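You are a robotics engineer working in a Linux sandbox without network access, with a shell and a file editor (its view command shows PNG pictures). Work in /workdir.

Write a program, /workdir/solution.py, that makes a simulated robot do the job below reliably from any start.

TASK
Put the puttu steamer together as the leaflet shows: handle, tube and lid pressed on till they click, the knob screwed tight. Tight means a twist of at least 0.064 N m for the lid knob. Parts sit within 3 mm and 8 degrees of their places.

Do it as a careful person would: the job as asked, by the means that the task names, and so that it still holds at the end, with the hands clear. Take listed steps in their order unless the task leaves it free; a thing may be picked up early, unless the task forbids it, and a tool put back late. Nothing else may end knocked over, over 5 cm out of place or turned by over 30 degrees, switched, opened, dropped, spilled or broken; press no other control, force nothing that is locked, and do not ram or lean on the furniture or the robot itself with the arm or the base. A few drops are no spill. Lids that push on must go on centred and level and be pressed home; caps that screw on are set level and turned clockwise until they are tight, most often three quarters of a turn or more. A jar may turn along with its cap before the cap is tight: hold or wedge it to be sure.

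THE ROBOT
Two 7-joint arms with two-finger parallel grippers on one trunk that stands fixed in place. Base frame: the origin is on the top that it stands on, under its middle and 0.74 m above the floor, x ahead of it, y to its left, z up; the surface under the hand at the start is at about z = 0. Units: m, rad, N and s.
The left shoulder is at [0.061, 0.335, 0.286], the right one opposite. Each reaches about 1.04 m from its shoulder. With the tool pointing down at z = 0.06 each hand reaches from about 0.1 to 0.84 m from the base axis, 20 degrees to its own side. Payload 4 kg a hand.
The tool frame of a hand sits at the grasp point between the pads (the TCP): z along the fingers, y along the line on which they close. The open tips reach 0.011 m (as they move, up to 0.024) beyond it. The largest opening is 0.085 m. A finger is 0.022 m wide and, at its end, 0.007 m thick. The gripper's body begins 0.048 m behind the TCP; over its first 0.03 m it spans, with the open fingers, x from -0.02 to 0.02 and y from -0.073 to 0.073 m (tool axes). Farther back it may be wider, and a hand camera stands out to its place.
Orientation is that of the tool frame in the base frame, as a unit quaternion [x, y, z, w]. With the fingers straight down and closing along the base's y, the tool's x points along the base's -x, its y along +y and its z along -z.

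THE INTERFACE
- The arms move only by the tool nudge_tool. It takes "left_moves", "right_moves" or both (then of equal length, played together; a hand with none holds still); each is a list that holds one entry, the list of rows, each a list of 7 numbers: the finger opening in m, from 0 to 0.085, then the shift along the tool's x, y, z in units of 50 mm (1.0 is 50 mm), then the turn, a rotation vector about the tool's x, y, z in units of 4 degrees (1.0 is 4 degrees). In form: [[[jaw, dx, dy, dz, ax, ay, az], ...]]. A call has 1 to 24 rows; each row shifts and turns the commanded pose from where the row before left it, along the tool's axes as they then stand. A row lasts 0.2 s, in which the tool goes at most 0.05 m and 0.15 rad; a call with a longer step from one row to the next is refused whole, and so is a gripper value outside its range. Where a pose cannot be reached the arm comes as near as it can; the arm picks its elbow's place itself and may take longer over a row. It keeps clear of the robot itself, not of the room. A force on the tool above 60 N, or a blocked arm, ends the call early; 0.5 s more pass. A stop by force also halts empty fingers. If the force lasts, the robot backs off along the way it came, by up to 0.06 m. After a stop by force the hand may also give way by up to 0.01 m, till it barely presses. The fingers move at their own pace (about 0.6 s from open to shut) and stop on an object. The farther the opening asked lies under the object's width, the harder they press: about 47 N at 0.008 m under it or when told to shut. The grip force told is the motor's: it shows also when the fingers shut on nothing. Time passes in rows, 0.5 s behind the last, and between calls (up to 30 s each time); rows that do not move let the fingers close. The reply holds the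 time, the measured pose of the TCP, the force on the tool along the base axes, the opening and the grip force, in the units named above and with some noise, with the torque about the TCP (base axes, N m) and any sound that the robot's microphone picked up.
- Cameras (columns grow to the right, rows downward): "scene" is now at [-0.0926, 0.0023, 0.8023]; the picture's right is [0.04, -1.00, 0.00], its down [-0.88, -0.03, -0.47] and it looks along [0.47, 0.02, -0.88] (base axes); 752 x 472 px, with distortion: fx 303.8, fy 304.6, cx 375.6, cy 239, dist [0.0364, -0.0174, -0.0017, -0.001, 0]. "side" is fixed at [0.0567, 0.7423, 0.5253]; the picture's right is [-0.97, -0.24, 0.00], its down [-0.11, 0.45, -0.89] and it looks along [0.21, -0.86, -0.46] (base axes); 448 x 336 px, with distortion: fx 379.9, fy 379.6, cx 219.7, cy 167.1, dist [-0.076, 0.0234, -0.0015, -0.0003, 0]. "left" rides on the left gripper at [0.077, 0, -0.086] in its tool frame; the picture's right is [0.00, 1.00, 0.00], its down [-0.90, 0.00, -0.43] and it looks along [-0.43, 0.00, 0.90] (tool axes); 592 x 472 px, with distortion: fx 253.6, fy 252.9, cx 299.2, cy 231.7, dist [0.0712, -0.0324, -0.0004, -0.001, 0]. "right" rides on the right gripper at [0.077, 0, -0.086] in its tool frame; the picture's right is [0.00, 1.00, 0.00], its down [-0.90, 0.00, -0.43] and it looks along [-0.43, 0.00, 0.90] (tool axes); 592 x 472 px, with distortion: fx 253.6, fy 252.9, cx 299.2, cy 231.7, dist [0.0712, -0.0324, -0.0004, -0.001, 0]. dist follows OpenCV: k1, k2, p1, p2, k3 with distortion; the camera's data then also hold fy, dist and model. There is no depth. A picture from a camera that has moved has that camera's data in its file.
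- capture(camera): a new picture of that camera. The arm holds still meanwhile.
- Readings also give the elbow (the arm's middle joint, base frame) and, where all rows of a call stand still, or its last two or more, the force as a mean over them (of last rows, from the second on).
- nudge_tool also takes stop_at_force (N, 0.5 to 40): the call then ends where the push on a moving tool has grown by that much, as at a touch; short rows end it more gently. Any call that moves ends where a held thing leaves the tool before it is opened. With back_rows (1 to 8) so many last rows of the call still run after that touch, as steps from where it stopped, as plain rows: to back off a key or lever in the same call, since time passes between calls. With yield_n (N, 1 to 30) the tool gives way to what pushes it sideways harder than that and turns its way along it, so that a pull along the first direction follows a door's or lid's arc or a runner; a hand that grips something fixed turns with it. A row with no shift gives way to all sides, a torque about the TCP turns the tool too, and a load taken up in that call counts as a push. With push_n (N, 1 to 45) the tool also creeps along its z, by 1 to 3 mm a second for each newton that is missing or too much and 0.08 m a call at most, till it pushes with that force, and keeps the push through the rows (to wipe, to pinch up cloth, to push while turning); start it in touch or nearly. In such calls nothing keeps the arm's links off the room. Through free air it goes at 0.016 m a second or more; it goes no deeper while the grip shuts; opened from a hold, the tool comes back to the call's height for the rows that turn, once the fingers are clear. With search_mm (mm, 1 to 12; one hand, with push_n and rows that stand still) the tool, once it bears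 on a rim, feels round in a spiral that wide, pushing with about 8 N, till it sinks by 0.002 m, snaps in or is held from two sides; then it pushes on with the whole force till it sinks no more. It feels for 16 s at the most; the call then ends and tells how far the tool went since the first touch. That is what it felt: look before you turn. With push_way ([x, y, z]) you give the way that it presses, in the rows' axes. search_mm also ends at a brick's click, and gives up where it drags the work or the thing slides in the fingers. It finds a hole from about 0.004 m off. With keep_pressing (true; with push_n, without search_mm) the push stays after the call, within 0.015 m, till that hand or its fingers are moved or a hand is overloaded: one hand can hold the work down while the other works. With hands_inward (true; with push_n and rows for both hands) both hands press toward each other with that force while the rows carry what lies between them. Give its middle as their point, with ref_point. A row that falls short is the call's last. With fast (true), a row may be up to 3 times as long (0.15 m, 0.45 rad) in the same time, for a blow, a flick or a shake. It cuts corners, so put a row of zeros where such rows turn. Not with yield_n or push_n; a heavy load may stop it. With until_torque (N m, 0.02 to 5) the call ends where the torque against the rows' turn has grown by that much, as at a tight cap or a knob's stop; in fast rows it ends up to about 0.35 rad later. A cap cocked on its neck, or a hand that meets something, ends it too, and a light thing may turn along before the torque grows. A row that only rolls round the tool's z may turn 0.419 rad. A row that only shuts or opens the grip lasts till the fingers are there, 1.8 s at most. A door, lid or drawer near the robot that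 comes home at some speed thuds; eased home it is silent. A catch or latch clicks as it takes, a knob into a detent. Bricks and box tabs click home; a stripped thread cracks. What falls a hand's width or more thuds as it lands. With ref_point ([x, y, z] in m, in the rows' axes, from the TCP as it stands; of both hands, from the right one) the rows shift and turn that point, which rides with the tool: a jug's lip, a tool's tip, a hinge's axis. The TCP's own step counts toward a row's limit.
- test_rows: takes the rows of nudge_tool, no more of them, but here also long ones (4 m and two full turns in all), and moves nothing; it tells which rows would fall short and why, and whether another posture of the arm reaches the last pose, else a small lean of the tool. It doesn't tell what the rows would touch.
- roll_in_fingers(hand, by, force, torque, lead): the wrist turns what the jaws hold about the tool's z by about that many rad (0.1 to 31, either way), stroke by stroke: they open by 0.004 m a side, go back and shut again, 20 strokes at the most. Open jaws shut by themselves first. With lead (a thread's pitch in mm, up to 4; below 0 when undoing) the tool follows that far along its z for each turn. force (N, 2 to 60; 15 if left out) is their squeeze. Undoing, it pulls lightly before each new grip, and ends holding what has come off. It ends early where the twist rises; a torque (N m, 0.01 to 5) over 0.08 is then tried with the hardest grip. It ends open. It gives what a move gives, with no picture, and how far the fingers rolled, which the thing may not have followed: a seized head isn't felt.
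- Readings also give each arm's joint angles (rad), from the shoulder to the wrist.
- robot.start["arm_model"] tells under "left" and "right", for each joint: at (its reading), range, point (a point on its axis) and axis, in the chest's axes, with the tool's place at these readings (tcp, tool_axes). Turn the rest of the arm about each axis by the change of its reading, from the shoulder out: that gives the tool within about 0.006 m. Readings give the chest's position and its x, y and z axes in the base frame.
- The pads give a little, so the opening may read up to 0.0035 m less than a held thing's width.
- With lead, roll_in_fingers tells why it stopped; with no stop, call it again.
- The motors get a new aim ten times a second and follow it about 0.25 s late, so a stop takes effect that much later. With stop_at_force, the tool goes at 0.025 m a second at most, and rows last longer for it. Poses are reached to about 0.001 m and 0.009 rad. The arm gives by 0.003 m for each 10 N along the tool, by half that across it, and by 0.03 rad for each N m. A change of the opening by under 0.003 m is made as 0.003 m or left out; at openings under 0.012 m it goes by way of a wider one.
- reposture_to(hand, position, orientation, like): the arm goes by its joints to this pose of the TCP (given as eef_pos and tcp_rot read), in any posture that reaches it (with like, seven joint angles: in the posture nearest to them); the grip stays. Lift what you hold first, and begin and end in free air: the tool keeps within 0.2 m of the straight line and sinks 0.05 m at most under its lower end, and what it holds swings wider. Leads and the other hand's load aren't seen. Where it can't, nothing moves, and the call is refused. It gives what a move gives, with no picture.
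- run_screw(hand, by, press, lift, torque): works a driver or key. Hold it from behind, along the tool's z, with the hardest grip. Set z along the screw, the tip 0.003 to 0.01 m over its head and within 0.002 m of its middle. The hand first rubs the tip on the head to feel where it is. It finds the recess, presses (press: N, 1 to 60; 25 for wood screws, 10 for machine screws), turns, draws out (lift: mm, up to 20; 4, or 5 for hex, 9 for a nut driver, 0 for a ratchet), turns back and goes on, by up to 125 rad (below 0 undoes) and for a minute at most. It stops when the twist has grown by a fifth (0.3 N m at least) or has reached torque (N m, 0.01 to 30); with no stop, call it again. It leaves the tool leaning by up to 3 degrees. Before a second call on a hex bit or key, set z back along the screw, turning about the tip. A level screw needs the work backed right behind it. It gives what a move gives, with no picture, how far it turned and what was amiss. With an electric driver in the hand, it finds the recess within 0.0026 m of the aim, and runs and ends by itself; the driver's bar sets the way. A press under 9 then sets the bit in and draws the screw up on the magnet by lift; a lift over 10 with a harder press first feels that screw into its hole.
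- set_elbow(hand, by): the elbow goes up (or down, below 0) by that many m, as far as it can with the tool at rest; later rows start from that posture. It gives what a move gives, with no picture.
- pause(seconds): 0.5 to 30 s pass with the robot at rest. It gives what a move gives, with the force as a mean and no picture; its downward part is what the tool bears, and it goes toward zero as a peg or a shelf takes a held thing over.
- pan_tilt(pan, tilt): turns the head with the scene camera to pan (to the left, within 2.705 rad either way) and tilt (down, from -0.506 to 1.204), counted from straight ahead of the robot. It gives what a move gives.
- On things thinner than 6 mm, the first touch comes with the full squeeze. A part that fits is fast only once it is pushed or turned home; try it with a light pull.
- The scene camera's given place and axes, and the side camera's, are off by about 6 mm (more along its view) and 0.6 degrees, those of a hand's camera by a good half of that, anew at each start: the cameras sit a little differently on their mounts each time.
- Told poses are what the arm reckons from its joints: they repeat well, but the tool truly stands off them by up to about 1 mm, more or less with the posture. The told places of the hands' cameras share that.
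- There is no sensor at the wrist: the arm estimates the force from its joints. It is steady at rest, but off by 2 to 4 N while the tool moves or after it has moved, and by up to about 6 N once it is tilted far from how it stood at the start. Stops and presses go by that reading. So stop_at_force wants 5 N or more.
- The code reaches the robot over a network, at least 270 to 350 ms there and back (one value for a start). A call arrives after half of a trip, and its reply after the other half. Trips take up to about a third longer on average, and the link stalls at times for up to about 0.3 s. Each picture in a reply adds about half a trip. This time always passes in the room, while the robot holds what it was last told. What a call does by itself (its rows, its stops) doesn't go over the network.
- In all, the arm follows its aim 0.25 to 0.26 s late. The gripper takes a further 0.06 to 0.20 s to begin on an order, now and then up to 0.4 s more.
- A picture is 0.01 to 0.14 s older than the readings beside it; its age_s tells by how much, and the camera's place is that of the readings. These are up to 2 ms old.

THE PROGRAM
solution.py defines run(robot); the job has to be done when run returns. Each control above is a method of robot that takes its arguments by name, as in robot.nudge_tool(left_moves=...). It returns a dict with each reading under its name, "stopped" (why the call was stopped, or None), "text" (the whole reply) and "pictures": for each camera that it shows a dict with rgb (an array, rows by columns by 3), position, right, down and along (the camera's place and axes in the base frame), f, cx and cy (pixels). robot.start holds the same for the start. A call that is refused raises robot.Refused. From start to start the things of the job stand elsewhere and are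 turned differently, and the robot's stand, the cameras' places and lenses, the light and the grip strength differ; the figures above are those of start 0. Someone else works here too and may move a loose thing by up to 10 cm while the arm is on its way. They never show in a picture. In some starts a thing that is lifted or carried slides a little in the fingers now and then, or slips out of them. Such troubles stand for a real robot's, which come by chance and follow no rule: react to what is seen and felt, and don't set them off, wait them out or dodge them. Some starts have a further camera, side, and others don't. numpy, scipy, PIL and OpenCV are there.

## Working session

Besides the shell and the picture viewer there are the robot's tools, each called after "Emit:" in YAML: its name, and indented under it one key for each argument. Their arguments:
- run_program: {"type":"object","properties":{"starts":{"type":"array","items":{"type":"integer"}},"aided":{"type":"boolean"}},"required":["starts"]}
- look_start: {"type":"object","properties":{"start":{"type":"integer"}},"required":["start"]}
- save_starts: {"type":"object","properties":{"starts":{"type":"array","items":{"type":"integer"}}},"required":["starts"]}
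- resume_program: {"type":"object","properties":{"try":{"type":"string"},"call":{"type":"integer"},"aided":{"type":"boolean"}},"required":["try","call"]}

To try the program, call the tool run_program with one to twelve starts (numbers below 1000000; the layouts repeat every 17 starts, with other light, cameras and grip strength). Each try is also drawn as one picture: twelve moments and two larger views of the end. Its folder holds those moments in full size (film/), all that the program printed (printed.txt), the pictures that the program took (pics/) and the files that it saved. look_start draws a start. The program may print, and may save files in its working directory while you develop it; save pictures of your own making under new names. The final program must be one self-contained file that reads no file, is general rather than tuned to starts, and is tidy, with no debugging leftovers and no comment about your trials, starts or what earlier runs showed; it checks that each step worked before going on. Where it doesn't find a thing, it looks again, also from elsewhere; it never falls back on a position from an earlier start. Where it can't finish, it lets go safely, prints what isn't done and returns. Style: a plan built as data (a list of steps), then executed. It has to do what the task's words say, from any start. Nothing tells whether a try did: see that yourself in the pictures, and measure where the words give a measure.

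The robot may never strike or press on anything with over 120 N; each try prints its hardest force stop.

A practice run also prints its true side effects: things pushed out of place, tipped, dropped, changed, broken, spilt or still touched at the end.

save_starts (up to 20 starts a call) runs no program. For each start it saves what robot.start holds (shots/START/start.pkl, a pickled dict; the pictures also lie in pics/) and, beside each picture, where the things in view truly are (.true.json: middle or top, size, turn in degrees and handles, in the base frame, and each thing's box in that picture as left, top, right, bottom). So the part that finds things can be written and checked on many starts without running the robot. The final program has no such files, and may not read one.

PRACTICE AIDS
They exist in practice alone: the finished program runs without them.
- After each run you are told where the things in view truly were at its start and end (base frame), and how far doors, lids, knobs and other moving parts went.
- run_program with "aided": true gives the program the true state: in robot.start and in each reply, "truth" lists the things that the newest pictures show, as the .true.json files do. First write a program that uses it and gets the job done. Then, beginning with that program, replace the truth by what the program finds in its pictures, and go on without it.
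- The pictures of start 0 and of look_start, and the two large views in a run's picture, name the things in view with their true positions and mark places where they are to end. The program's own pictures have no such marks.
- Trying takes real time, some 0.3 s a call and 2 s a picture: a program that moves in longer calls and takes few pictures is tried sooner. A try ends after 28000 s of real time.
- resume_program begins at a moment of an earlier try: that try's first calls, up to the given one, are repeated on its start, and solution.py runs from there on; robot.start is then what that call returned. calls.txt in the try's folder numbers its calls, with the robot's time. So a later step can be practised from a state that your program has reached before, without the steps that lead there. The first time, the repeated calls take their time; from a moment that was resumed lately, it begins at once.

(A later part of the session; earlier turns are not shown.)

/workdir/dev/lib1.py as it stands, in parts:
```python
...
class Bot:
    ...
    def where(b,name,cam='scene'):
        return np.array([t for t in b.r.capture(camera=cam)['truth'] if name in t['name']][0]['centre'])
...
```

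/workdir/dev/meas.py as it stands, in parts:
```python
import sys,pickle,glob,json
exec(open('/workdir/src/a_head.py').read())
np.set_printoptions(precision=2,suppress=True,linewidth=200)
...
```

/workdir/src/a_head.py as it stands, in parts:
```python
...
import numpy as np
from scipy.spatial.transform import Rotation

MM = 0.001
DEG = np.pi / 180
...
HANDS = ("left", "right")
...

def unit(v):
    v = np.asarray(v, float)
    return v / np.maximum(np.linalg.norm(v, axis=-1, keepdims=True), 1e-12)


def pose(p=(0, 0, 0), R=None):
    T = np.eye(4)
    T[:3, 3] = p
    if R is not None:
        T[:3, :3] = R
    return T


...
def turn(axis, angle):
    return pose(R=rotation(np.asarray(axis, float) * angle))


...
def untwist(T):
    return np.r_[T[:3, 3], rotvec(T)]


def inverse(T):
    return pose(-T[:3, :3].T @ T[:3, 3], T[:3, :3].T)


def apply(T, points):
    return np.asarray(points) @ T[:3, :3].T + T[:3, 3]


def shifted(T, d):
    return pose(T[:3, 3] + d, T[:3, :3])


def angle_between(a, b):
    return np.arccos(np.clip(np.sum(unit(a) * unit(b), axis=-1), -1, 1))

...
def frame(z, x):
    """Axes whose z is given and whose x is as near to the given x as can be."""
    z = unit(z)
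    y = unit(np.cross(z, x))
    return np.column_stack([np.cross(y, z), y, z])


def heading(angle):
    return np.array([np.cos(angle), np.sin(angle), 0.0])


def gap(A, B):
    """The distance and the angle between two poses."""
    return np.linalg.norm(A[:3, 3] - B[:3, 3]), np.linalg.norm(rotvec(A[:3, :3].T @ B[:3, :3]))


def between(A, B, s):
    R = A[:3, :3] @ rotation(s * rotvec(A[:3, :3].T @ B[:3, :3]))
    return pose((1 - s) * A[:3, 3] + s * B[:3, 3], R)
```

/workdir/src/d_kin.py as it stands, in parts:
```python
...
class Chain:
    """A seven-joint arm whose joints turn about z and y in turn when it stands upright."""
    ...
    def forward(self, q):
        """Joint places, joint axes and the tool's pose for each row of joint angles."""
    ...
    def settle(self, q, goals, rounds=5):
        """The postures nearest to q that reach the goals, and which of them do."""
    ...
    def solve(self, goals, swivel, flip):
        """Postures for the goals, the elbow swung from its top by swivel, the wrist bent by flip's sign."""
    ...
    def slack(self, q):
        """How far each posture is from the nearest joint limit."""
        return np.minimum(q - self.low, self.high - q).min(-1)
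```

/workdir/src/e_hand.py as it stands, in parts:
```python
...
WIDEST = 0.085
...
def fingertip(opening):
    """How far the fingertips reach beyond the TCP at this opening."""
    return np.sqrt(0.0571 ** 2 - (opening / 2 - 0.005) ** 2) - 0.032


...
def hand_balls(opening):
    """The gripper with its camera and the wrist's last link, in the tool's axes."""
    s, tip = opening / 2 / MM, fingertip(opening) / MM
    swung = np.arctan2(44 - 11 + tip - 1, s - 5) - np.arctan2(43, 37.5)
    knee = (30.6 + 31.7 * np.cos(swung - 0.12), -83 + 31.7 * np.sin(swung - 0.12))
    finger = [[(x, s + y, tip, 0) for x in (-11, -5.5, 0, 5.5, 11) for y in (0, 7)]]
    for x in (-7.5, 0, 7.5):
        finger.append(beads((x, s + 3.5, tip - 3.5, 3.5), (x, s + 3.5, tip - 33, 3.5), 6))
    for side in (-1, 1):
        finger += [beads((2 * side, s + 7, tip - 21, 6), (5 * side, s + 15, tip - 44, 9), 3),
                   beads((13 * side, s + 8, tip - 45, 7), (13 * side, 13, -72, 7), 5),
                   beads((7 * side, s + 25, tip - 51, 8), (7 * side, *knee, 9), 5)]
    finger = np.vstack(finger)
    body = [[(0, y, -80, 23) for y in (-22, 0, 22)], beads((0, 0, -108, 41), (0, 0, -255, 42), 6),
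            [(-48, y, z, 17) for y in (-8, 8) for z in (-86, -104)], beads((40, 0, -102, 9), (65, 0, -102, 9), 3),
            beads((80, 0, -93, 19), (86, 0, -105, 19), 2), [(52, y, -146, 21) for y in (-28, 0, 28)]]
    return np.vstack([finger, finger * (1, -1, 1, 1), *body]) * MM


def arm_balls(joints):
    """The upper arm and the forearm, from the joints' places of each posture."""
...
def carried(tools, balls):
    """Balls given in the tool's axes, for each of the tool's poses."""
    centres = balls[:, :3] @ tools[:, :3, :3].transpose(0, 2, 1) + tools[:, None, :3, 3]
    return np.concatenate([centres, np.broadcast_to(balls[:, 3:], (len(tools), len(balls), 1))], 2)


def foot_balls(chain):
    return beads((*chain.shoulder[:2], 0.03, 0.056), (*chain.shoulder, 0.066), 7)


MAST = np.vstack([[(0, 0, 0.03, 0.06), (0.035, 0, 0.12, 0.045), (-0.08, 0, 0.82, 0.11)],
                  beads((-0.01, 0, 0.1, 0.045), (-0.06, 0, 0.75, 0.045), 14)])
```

```bash
cd /workdir
cat > src/b_solids.py <<'EOF'


# ---------------------------------------------------------------- solids

class Outline:
    """A plane figure (loops of corners, in m, solid on their left) with its signed distance."""

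    RIM = 25 * MM

    def __init__(self, *loops):
        self.loops = [np.asarray(loop, float) for loop in loops]
        corners = np.vstack(self.loops)
        self.low, self.high = corners.min(0) - self.RIM, corners.max(0) + self.RIM
        self.cell = max(0.2 * MM, np.sqrt(np.prod(self.high - self.low)) / 500)
        solid = np.zeros(np.ceil((self.high - self.low) / self.cell).astype(int)[::-1] + 2, np.uint8)
        cv2.fillPoly(solid, [np.round((loop - self.low) / self.cell * 16).astype(np.int32)
                             for loop in self.loops], 1, shift=4)
        outside, inside = (cv2.distanceTransform(m, cv2.DIST_L2, cv2.DIST_MASK_PRECISE)
                           for m in (1 - solid, solid))
        self.table = np.where(solid, 1 - inside, outside) * self.cell

    def distance(self, q):
        near = np.clip(q, self.low, self.high)
        cell = ((near - self.low) / self.cell + 0.5).astype(int)
        d, beyond = self.table[cell[..., 1], cell[..., 0]], length(q - near)
        return np.where(beyond > 0, np.sqrt(d * d + beyond * (beyond + 2 * self.RIM)), d)


def outward(a, b):
    d = unit(b - a)
    return np.stack([d[..., 1], -d[..., 0]], -1)


def spaced(a, b, pitch):
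    count = int(np.ceil(length(b - a) / pitch))
    return a + np.outer((np.arange(count) + 0.5) / count, b - a)


class Lathe:
    """A solid of revolution about z, from the (radius, height) corners of its section in mm."""

    def __init__(self, section):
        self.a = np.array(section, float) * MM
        self.b = np.roll(self.a, -1, 0)
        self.outline = Outline(np.where(self.a[:, :1] > 0, self.a, self.a - [5 * MM, 0]))

    def distance(self, p):
        return self.outline.distance(np.stack([np.hypot(p[..., 0], p[..., 1]), p[..., 2]], -1))

    @functools.cache
    def lines(self, pitch):
        """Rows of (angle, radius, height, normals before and after) on the rims, and of points on the flanks."""
        rims, flanks = [], []
        normals = outward(self.a, self.b)
        for a, b, before, n in zip(self.a, self.b, np.roll(normals, 1, 0), normals):
            if a[0] > 0:
                angles = np.linspace(0, 2 * np.pi, max(12, int(2 * np.pi * a[0] / pitch)), endpoint=False)
                rims += [(angle, *a, *before, *n) for angle in angles]
            if min(a[0], b[0]) > 0 and n[0] > 0.1:
                flanks += [(*p, *n) for p in spaced(a, b, pitch)]
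        return np.array(rims).T, np.array(flanks).T

    def edges(self, eye, pitch):
        """Points, directions and outward normals of the sharp rims, and of the outline seen from eye."""
        (angle, r, z, ar, az, br, bz), (fr, fz, nr, nz) = self.lines(pitch)
        out = eye[0] * np.cos(angle) + eye[1] * np.sin(angle) - r
        grazed = (ar * out + az * (eye[2] - z)) * (br * out + bz * (eye[2] - z)) < 0
        keep = grazed | (ar * br + az * bz < np.cos(35 * DEG))
        found = [self.ring(angle[keep], r[keep], z[keep], unit(np.c_[ar + br, az + bz][keep]).T)]
        c = (nr * fr - nz * (eye[2] - fz)) / (nr * max(np.hypot(*eye[:2]), 1e-6))
        ok = abs(c) < 0.98
        for side in (-1, 1):
            angle = np.arctan2(eye[1], eye[0]) + side * np.arccos(c[ok])
            found.append(self.ring(angle, fr[ok], fz[ok], (nr[ok], nz[ok]), (-nz[ok], nr[ok])))
        return [np.vstack(column) for column in zip(*found)]

    @staticmethod
    def ring(angle, r, z, normal=(0, 0), way=None):
        c, s, one = np.cos(angle), np.sin(angle), np.ones_like(angle)
        along = (-s, c, 0 * one) if way is None else (way[0] * c, way[0] * s, way[1] * one)
        return [np.column_stack(v) for v in
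                ((r * c, r * s, z * one), along, (normal[0] * c, normal[0] * s, normal[1] * one))]

    def skin(self, pitch):
        section = np.vstack([self.a] + [spaced(a, b, pitch) for a, b in zip(self.a, self.b) if a[0] + b[0] > 0])
        return np.vstack([self.ring(np.linspace(0, 2 * np.pi, 1 + int(2 * np.pi * r / pitch), False), r, z)[0]
                          for r, z in section])


class Prism:
    """A plane figure (loops of corners in mm) drawn out along z between two heights in mm."""

    def __init__(self, loops, low, high):
        self.outline = Outline(*(np.array(loop, float) * MM for loop in loops))
        self.low, self.high = low * MM, high * MM

    def distance(self, p):
        flat = self.outline.distance(p[..., :2])
        tall = np.maximum(self.low - p[..., 2], p[..., 2] - self.high)
        return np.minimum(np.maximum(flat, tall), 0) + np.hypot(np.maximum(flat, 0), np.maximum(tall, 0))

    @functools.cache
    def lines(self, pitch):
        found = []
        for loop in self.outline.loops:
            for before, a, b in zip(np.roll(loop, 1, 0), loop, np.roll(loop, -1, 0)):
                n, m = np.r_[outward(a, b), 0], np.r_[outward(before, a), 0]
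                lines = [(np.r_[a, self.low], np.r_[b, self.low], n - Z),
                         (np.r_[a, self.high], np.r_[b, self.high], n + Z)]
                if np.cross(m, n)[2] > 0.5:
                    lines.append((np.r_[a, self.low], np.r_[a, self.high], n + m))
                found += [(p, unit(q1 - q0), unit(normal))
                          for q0, q1, normal in lines for p in spaced(q0, q1, pitch)]
        return list(np.array(found).transpose(1, 0, 2))

    def edges(self, eye, pitch):
        return self.lines(pitch)

    def skin(self, pitch):
        corners = np.vstack(self.outline.loops)
        spans = zip(np.r_[corners.min(0), self.low], np.r_[corners.max(0), self.high])
        grid = np.stack(np.meshgrid(*(np.linspace(a, b, 2 + int((b - a) / pitch)) for a, b in spans)), -1)
        grid = grid.reshape(-1, 3)
        return np.vstack([grid[abs(self.distance(grid) + pitch / 2) < pitch / 2 + self.outline.cell],
                          self.lines(pitch)[0]])


def rectangle(x0, x1, y0, y1):
    return [(x0, y0), (x1, y0), (x1, y1), (x0, y1)]


def block(x0, x1, y0, y1, z0, z1):
    return Prism([rectangle(x0, x1, y0, y1)], z0, z1)


class Moved:
    """A solid at a pose."""

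    def __init__(self, solid, T):
        self.solid, self.T, self.back = solid, T, inverse(T)

    def distance(self, p):
        return self.solid.distance(apply(self.back, p))

    def edges(self, eye, pitch):
        points, ways, normals = self.solid.edges(apply(self.back, eye), pitch)
        return apply(self.T, points), ways @ self.T[:3, :3].T, normals @ self.T[:3, :3].T

    def skin(self, pitch):
        return apply(self.T, self.solid.skin(pitch))


class Shape:
    """A rigid thing made of solids."""

    def __init__(self, *solids, pitch=4 * MM):
        self.solids, self.skins = solids, {}
        self.points = self.skin(pitch)
        self.centre = (self.points.min(0) + self.points.max(0)) / 2
        self.radius = length(self.points - self.centre).max() + MM

    def distance(self, p):
        return np.min([s.distance(p) for s in self.solids], 0)

    def edges(self, eye, pitch):
        return [np.vstack(column) for column in zip(*(s.edges(eye, pitch) for s in self.solids))]

    def skin(self, pitch):
        if pitch not in self.skins:
            self.skins[pitch] = np.vstack([s.skin(pitch) for s in self.solids])
        return self.skins[pitch]

    def hides(self, points, eye):
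        """Which points have some of this shape between them and the eye (all in its own axes)."""
        way = unit(eye - points)
        mid = np.sum((self.centre - points) * way, 1)
        room = self.radius ** 2 - np.sum((self.centre - points) ** 2, 1) + mid ** 2
        half = np.sqrt(np.maximum(room, 0))
        t, end = np.maximum(mid - half, 0), np.minimum(mid + half, length(eye - points))
        hidden = np.zeros(len(points), bool)
        live = np.flatnonzero((room > 0) & (t < end))
        for step in range(40):
            if not len(live):
                break
            d = self.distance(points[live] + way[live] * t[live, None])
            hidden[live] = d <= 0
            t[live] += np.maximum(d, (0.6 + 0.1 * step) * MM)
            live = live[(d > 0) & (t[live] < end[live])]
        return hidden
EOF
python - <<'EOF'
s=open('/workdir/src/a_head.py').read()
s=s.replace('''def unit(v):
    v = np.asarray(v, float)
    return v / np.maximum(np.linalg.norm(v, axis=-1, keepdims=True), 1e-12)
''','''def length(v):
    return np.sqrt(np.einsum("...i,...i", v, v))


def unit(v):
    v = np.asarray(v, float)
    return v / np.maximum(length(v), 1e-12)[..., None]
''')
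s=s.replace('''def shifted(T, d):
    return pose(T[:3, 3] + d, T[:3, :3])
''','''def shifted(T, d):
    """One pose or a stack of them, moved by d in the base's axes."""
    T = np.array(T)
    T[..., :3, 3] += d
    return T
''')
s=s.replace("np.linalg.norm(","length(")
open('/workdir/src/a_head.py','w').write(s)
s=open('/workdir/src/e_hand.py').read()
s=s.replace("    return np.sqrt(0.0571 ** 2 - (opening / 2 - 0.005) ** 2) - 0.032","    return np.sqrt(0.06 ** 2 - (opening / 2 - 0.005) ** 2) - 0.0358")
s=s.replace("np.arctan2(44 - 11 + tip - 1, s - 5)","np.arctan2(tip + 32, s - 5)")
s=s.replace("[(-48, y, z, 17) for y in (-8, 8) for z in (-86, -104)]","[(-44, y, z, 15) for y in (-8, 8) for z in (-86, -104)]")
s=s.replace("[(52, y, -146, 21) for y in (-28, 0, 28)]","[(54, y, -146, 21) for y in (-32, -11, 11, 32)]")
open('/workdir/src/e_hand.py','w').write(s)
EOF
cat > src/c_parts.py <<'EOF'


# ---------------------------------------------------------------- the steamer's parts (sizes in mm)

def pipe(inner, outer, height):
    return Lathe([(inner, 0), (outer, 0), (outer, height), (inner, height)])


SHAPES = {
    "pot": Shape(
        Lathe([(0, 0), (42, 0), (52, 6), (60, 14), (64, 24), (65, 34), (63.6, 44), (60.3, 54), (54, 64), (47.5, 72),
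               (36, 79), (28, 82), (30, 82), (30, 87.5), (23, 87.5), (23, 112), (20.2, 112), (20.2, 85.5), (0, 85.5)]),
        block(59, 88, -9, 9, 52.5, 57.7), block(79.4, 84.4, -7, 7, 57.7, 75.6)),
    "handle": Shape(
        Prism([rectangle(-8, 8, -13, 13), rectangle(-2.9, 2.9, -7.4, 7.4)[::-1]], 0, 22),
        Prism([[(8, -8), (93, -12.1), (102, -7), (102, 7), (93, 12.1), (8, 8)]], 0, 16)),
    "ring": Shape(pipe(23.2, 29, 9)),
    "disc": Shape(Lathe([(0, 0), (18.5, 0), (18.5, 6.7), (22.3, 6.7), (22.3, 9), (6, 9), (6, 25), (0, 25)])),
    "tube": Shape(Lathe([(23.4, 0), (26, 0), (26, 38), (28.4, 38), (28.4, 42.5), (26, 42.5), (26, 140), (23.4, 140)])),
    "sleeve": Shape(pipe(26.7, 30, 58)),
    "lid": Shape(Lathe([(26.4, 0), (29.4, 0), (29.4, 13), (2.5, 13), (2.5, 21), (0, 21), (0, 10), (26.4, 10)])),
    "knob": Shape(Lathe([(3, 0), (8, 0), (8, 10), (13, 10), (13, 22), (0, 22), (0, 9), (3, 9)])),
    "board": Shape(block(-85, 85, -125, 125, 0, 10), pitch=20 * MM),
    "leaflet": Shape(Moved(Prism([[(0, 0), (193, 0), (193, 265)]], -210, 210), turn(X, 90 * DEG)), pitch=20 * MM),
}
EOF
cat > src/f_room.py <<'EOF'


# ---------------------------------------------------------------- what is known of the room

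class Trouble(Exception):
    """Something went wrong that a fresh attempt may mend."""


class Room:
    """The table's bounds and the poses of what stands on it."""

    SHELF_DEPTH, SHELF_HEIGHT = 0.37, 0.76

    def __init__(self):
        self.back, self.right, self.left = 0.62, -0.55, 0.6
        self.floor = 0.0
        self.boards = []
        self.poses = {}
        self.mounted = {}
        self.steamer = SHAPES["pot"]

    def mount(self, name, place):
        """Count a part to the steamer, at a place in the pot's axes, or (with None) no longer."""
        self.poses.pop(name, None)
        self.mounted.pop(name, None)
        if place is not None:
            self.mounted[name] = place
        self.steamer = Shape(SHAPES["pot"], *(Moved(SHAPES[n], T) for n, T in self.mounted.items()))

    def shape(self, name):
        return self.steamer if name == "pot" else SHAPES[name]

    def things(self, but=()):
        named = [*self.poses.items(), *(("board", T) for T in self.boards)]
        return [(name, self.shape(name), T) for name, T in named if name not in but]

    def ground(self, p):
        """The height of the table or of a board under these points."""
        height = np.zeros(p.shape[:-1])
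        for T in self.boards:
            height[SHAPES["board"].distance(apply(inverse(T), p) * (1, 1, 0) + 5 * MM * Z) <= 0] = 10 * MM
        return height

    def clearance(self, balls, but=()):
        """How far each set of balls is from the table, the walls, the wall shelf and the things."""
        (x, y, z), r = np.moveaxis(balls[..., :3], -1, 0), balls[..., 3]
        shelf = np.maximum(self.back - self.SHELF_DEPTH - x, self.SHELF_HEIGHT - z)
        d = np.minimum.reduce([z - self.floor, self.back - x, y - self.right, self.left - y, shelf]) - r
        for name, shape, T in self.things(but):
            near = length(balls[..., :3] - apply(T, shape.centre)) - r < shape.radius + 0.05
            apart = shape.distance(apply(inverse(T), balls[near][:, :3])) - r[near]
            d[near] = np.minimum(d[near], apart - (10 * MM if name == "leaflet" else 0))
        return np.minimum(d.min(-1), 0.05)


def apart(balls, others):
    """How far each set of balls is from the other balls (0.05 m at most)."""
    d = np.full(balls.shape[:-1], 0.05)
    for group in np.array_split(others, 1 + len(others) // 12):
        centre = group[:, :3].mean(0)
        size = (length(group[:, :3] - centre) + group[:, 3]).max()
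        near = length(balls[..., :3] - centre) - balls[..., 3] < size + 0.05
        close = balls[near]
        gaps = cdist(close[:, :3], group[:, :3]) - group[:, 3] - close[:, 3:]
        d[near] = np.minimum(d[near], gaps.min(1))
    return d.min(-1)
EOF
sed -i 's/^from scipy.spatial.transform import Rotation/from scipy.spatial.distance import cdist\nfrom scipy.spatial.transform import Rotation/' src/a_head.py
cat > src/g_arm.py <<'EOF'


# ---------------------------------------------------------------- moving the arms

class Dropped(Trouble):
    """The held part left the fingers."""


Load = namedtuple("Load", "name place")
Reach = namedtuple("Reach", "cost q")


class Arm:
    """One arm: its readings, what it holds, and moves that keep clear of the room and the other arm."""

    SWIVELS = (0.0, 0.35, -0.35, 0.7, -0.7, 1.1, -1.1)
    ROOMY = 0.02

    def __init__(self, rig, hand):
        self.rig, self.room, self.hand = rig, rig.room, hand
        start = rig.robot.start
        self.chain = Chain(start["arm_model"][hand], pose(start["chest position"], np.array(start["chest axes"]).T))
        self.side = np.sign(self.chain.shoulder[1])
        self.jaw, self.load, self.busy = WIDEST, None, False
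        rest = pose((0.30, self.side * 0.37, 0.33), frame(-Z, heading(self.side * 30 * DEG)))
        self.rest = self.chain.solve(rest[None], np.zeros(1), np.ones(1))[0][0]

    other = property(lambda self: next(a for a in self.rig.arms if a is not self))
    q = property(lambda self: np.array(self.reading("joint angles")))
    tool = property(lambda self: pose(self.reading("eef_pos"), Rotation.from_quat(self.reading("tcp_rot")).as_matrix()))
    width = property(lambda self: self.reading("gripper_width"))

    def reading(self, name):
        return self.rig.readings[f"{self.hand}_{name}"]

    def bulk(self, opening=None, load=None):
        """The hand's balls in the tool's axes, with what it holds."""
        if opening is None:
            opening, load = self.width, self.load
        balls = hand_balls(round(opening, 3))
        if load is None:
            return balls
        skin = apply(load.place, SHAPES[load.name].skin(12 * MM))
        return np.vstack([balls, np.c_[skin, np.full(len(skin), 2 * MM)]])

    def balls(self, q=None):
        """All of the arm's balls in the base's axes: as it stands, or empty-handed in a posture."""
        joints, _, tools = self.chain.forward((self.q if q is None else q)[None])
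        hand = carried(self.tool[None], self.bulk()) if q is None else carried(tools, self.bulk(WIDEST))
        return np.vstack([arm_balls(joints)[0], hand[0]])

    def obstacles(self, as_it_stands=False):
        """The rest of the robot; the other arm is taken to be at rest unless it has work to do."""
        other = self.other
        return np.vstack([self.rig.fixed, other.balls(None if as_it_stands or other.busy else other.rest)])

    def link_room(self, joints, tools, obstacles):
        """The clearance of the upper arm and the forearm, also from the hand."""
        links = arm_balls(joints)
        palm = tools[:, None, :3, 3] - tools[:, None, :3, 2] * np.array([0.02, 0.09, 0.16])[:, None]
        fold = (length(palm[:, :, None] - links[:, None, :6, :3]) - 0.15).min((1, 2))
        return np.minimum.reduce([self.room.clearance(links), apart(links[:, 2:], obstacles), fold])

    def hand_room(self, tools, bulk, obstacles, but=()):
        balls = carried(tools, bulk)
        return np.minimum(self.room.clearance(balls, but), apart(balls, obstacles))

    def reach(self, goals, also=(), obstacles=None, since=None):
        """For each goal the cheapest posture that can go on through the poses in also, and its cost."""
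        obstacles = self.obstacles() if obstacles is None else obstacles
        choices = np.array(list(itertools.product(range(len(goals)), self.SWIVELS, (1, -1)))).reshape(-1, 3)
        index = choices[:, 0].astype(int)
        q, ok = self.chain.solve(goals[index], choices[:, 1], choices[:, 2])
        worst = np.full(len(q), np.inf)
        going = q.copy()
        for stage in (goals, *also):
            live = np.flatnonzero(ok)
            going[live], there = self.chain.settle(going[live], stage[index[live]], 0 if stage is goals else 5)
            joints, _, tools = self.chain.forward(going[live])
            margin = np.minimum((self.chain.slack(going[live]) - 0.06) / 0.25,
                                (self.link_room(joints, tools, obstacles) - self.ROOMY) / 0.03)
            ok[live] = there & (margin > 0) & (abs(going[live, 5]) > 0.15)
            worst[live] = np.minimum(worst[live], margin)
        way = abs(q - (self.q if since is None else since))
        cost = 0.5 * way.max(1) + 0.1 * way.sum(1) + 0.8 * choices[:, 1] ** 2 + 2 * np.clip(1 - worst, 0, 1)
        cost = np.where(ok, cost, np.inf).reshape(len(goals), 2 * len(self.SWIVELS))
        return Reach(cost.min(1), q[cost.argmin(1) + cost.shape[1] * np.arange(len(goals))])

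    def route(self, goal):
        """Postures that lead from here to the goal through free air, or None."""
        bulk, obstacles = self.bulk(), self.obstacles(True)

        def room(q):
            joints, _, tools = self.chain.forward(q)
            return np.minimum(self.link_room(joints, tools, obstacles), self.hand_room(tools, bulk, obstacles))

        ends = np.array([self.q, goal])
        at_ends = room(ends)
        if at_ends[1] < 0:
            return None

        def free(a, b):
            q = np.linspace(a, b, 2 + int(abs(b - a) @ (25, 25, 20, 20, 15, 15, 5)))
            needed = np.clip(at_ends - 2 * MM + 0.05 * abs(q[:, None] - ends).max(2), None, self.ROOMY).min(1)
            return all((room(q[k::4]) > needed[k::4]).all() for k in (1, 3, 2, 0) if k < len(q))

        return connect(*ends, free, self.chain.low + 0.08, self.chain.high - 0.08, self.rig.dice)

    def travel(self, goal, onward=None):
        """Go by the joints to a posture; the other arm makes way, also for the onward poses of the tool."""
        other = self.other
        if not other.busy and abs(other.q - other.rest).max() > 0.05:
            wanted = self.balls(goal)[None]
            if onward is not None:
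                wanted = np.concatenate([wanted[0], *carried(np.array(onward), self.bulk())])[None]
            if apart(wanted, other.balls())[0] < 0.04 or self.route(goal) is None:
                other.park()
        self.follow(self.route(goal))

    def park(self):
        if abs(self.q - self.rest).max() > 0.05:
            self.follow(self.route(self.rest))

    def follow(self, route):
        if route is None:
            raise Trouble(f"the {self.hand} arm finds no free way")
        for a, b in zip(route, route[1:]):
            for q in np.linspace(a, b, 2 + int(abs(b - a).max() / 0.9))[1:]:
                self.swing_to(q)

    def swing_to(self, q, splits=2):
        T = self.chain.forward(q[None])[2][0]
        try:
            self.call("reposture_to", hand=self.hand, position=T[:3, 3].tolist(), like=q.tolist(),
                      orientation=Rotation.from_matrix(T[:3, :3]).as_quat().tolist())
        except self.rig.robot.Refused as refusal:
            if not splits:
                raise Trouble(f"the {self.hand} arm refuses a move: {refusal}")
            self.swing_to((self.q + q) / 2, splits - 1)
            self.swing_to(q, splits - 1)

    def move(self, goal, step=0.02, still=0, **options):
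        """Take the tool straight to a pose; tells whether a touch ended the move."""
        start = self.tool
        distance, angle = gap(start, goal)
        count = int(max(1, np.ceil(distance / step), np.ceil(angle / 0.1)))
        poses = [between(start, goal, k / count) for k in range(count + 1)]
        steps = [untwist(inverse(a) @ b) for a, b in zip(poses, poses[1:])] + [np.zeros(6)] * still
        rows = [[float(self.jaw), *(v[:3] / 0.05).tolist(), *(v[3:] / (4 * DEG)).tolist()] for v in steps]
        return any(self.call("nudge_tool", **{f"{self.hand}_moves": [rows[k:k + 24]]}, **options)
                   for k in range(0, len(rows), 24))

    def grip(self, opening):
        self.jaw = opening
        self.move(self.tool)

    def call(self, control, **arguments):
        """Run a control; tells whether it ended at a touch, and raises where it ended badly."""
        reply = self.rig.call(control, **arguments)
        stopped = reply["stopped"] or ""
        if "left the tool" in stopped and self.load is None:
            return False
        if "left the tool" in stopped:
            name, self.load = self.load.name, None
            self.room.lost[name] = self.tool[:3, 3]
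            raise Dropped(f"the {name} left the fingers")
        faults = [key for key in reply if "out of reach" in key or "leant on" in key]
        if faults or (stopped and "changed by as much" not in stopped):
            raise Trouble(f"the {self.hand} arm stopped: {stopped or faults[0]}")
        return bool(stopped)


def connect(start, goal, free, low, high, dice):
    """Grow two trees of postures till they meet, then cut the corners of the way found."""
    if free(start, goal):
        return [start, goal]
    trees = [[[start]], [[goal]]]
    for k in range(600):
        mine, theirs = trees[k % 2], trees[1 - k % 2]
        aim = np.clip(start + dice.random() * (goal - start) + dice.normal(0, 0.3 + k / 400, 7), low, high)
        branch = min(mine, key=lambda way: length(way[-1] - aim))
        tip = branch[-1] + (aim - branch[-1]) * min(1, dice.uniform(0.15, 0.9) / length(aim - branch[-1]))
        if not free(branch[-1], tip):
            continue
        mine.append(branch + [tip])
        meet = min(theirs, key=lambda way: length(way[-1] - tip))
        if free(tip, meet[-1]):
            way = (mine[-1] + meet[::-1])[::1 if k % 2 == 0 else -1]
            short = [0]
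            while short[-1] < len(way) - 1:
                here = short[-1]
                short.append(next(j for j in range(len(way) - 1, here, -1) if j == here + 1 or free(way[here], way[j])))
            return [way[j] for j in short]
    return None


class Rig:
    """The robot's two arms, its newest readings and the sounds that it has heard."""

    def __init__(self, robot, room):
        self.robot, self.room = robot, room
        self.readings, self.sounds = dict(robot.start), []
        self.dice = np.random.default_rng(0)
        self.arms = [Arm(self, hand) for hand in HANDS]
        self.fixed = np.vstack([MAST, *(foot_balls(arm.chain) for arm in self.arms)])

    def call(self, control, **arguments):
        reply = getattr(self.robot, control)(**arguments)
        self.readings.update(reply)
        if reply.get("heard"):
            self.sounds.append(str(reply["heard"]))
        return reply
EOF
sed -i 's/        self.mounted = {}/        self.mounted = {}\n        self.lost = {}/' src/f_room.py
```

```text
(no output)
```

```bash
cd /workdir; ls -la . src dev; wc -l src/*
```

```text
.:
total 52
drwxr-xr-x  8 agent agent  4096 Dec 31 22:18 .
drwxr-xr-x 22 root  root   4096 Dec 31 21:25 ..
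drwxr-xr-x  2 agent agent  4096 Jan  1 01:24 dev
drwxr-xr-x  2 agent agent  4096 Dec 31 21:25 pics
drwxr-xr-x 25 agent agent  4096 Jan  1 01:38 runs
drwxr-xr-x 19 agent agent  4096 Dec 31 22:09 shots
-rw-r--r--  1 agent agent 10185 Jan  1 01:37 solution.py
drwxr-xr-x  2 agent agent  4096 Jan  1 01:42 src
drwxr-xr-x  3 agent agent  4096 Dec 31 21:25 start0

dev:
total 32
drwxr-xr-x 2 agent agent 4096 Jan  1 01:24 .
drwxr-xr-x 8 agent agent 4096 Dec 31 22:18 ..
-rw-r--r-- 1 agent agent 2436 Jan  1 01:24 e1.py
-rw-r--r-- 1 agent agent 2062 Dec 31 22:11 lib0.py
-rw-r--r-- 1 agent agent 3805 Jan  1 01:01 lib1.py
-rw-r--r-- 1 agent agent 1197 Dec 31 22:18 meas.py
-rw-r--r-- 1 agent agent  959 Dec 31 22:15 mont.py
-rwxr-xr-x 1 agent agent   84 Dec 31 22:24 x.sh

src:
total 52
drwxr-xr-x 2 agent agent  4096 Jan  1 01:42 .
drwxr-xr-x 8 agent agent  4096 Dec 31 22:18 ..
-rw-r--r-- 1 agent agent  2299 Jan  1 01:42 a_head.py
-rw-r--r-- 1 agent agent  8314 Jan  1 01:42 b_solids.py
-rw-r--r-- 1 agent agent  1469 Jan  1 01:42 c_parts.py
-rw-r--r-- 1 agent agent  4074 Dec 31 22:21 d_kin.py
-rw-r--r-- 1 agent agent  2810 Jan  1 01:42 e_hand.py
-rw-r--r-- 1 agent agent  2839 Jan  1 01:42 f_room.py
-rw-r--r-- 1 agent agent 10350 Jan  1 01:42 g_arm.py
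  101 src/a_head.py
  189 src/b_solids.py
   25 src/c_parts.py
   79 src/d_kin.py
   58 src/e_hand.py
   67 src/f_room.py
  212 src/g_arm.py
  731 total
```

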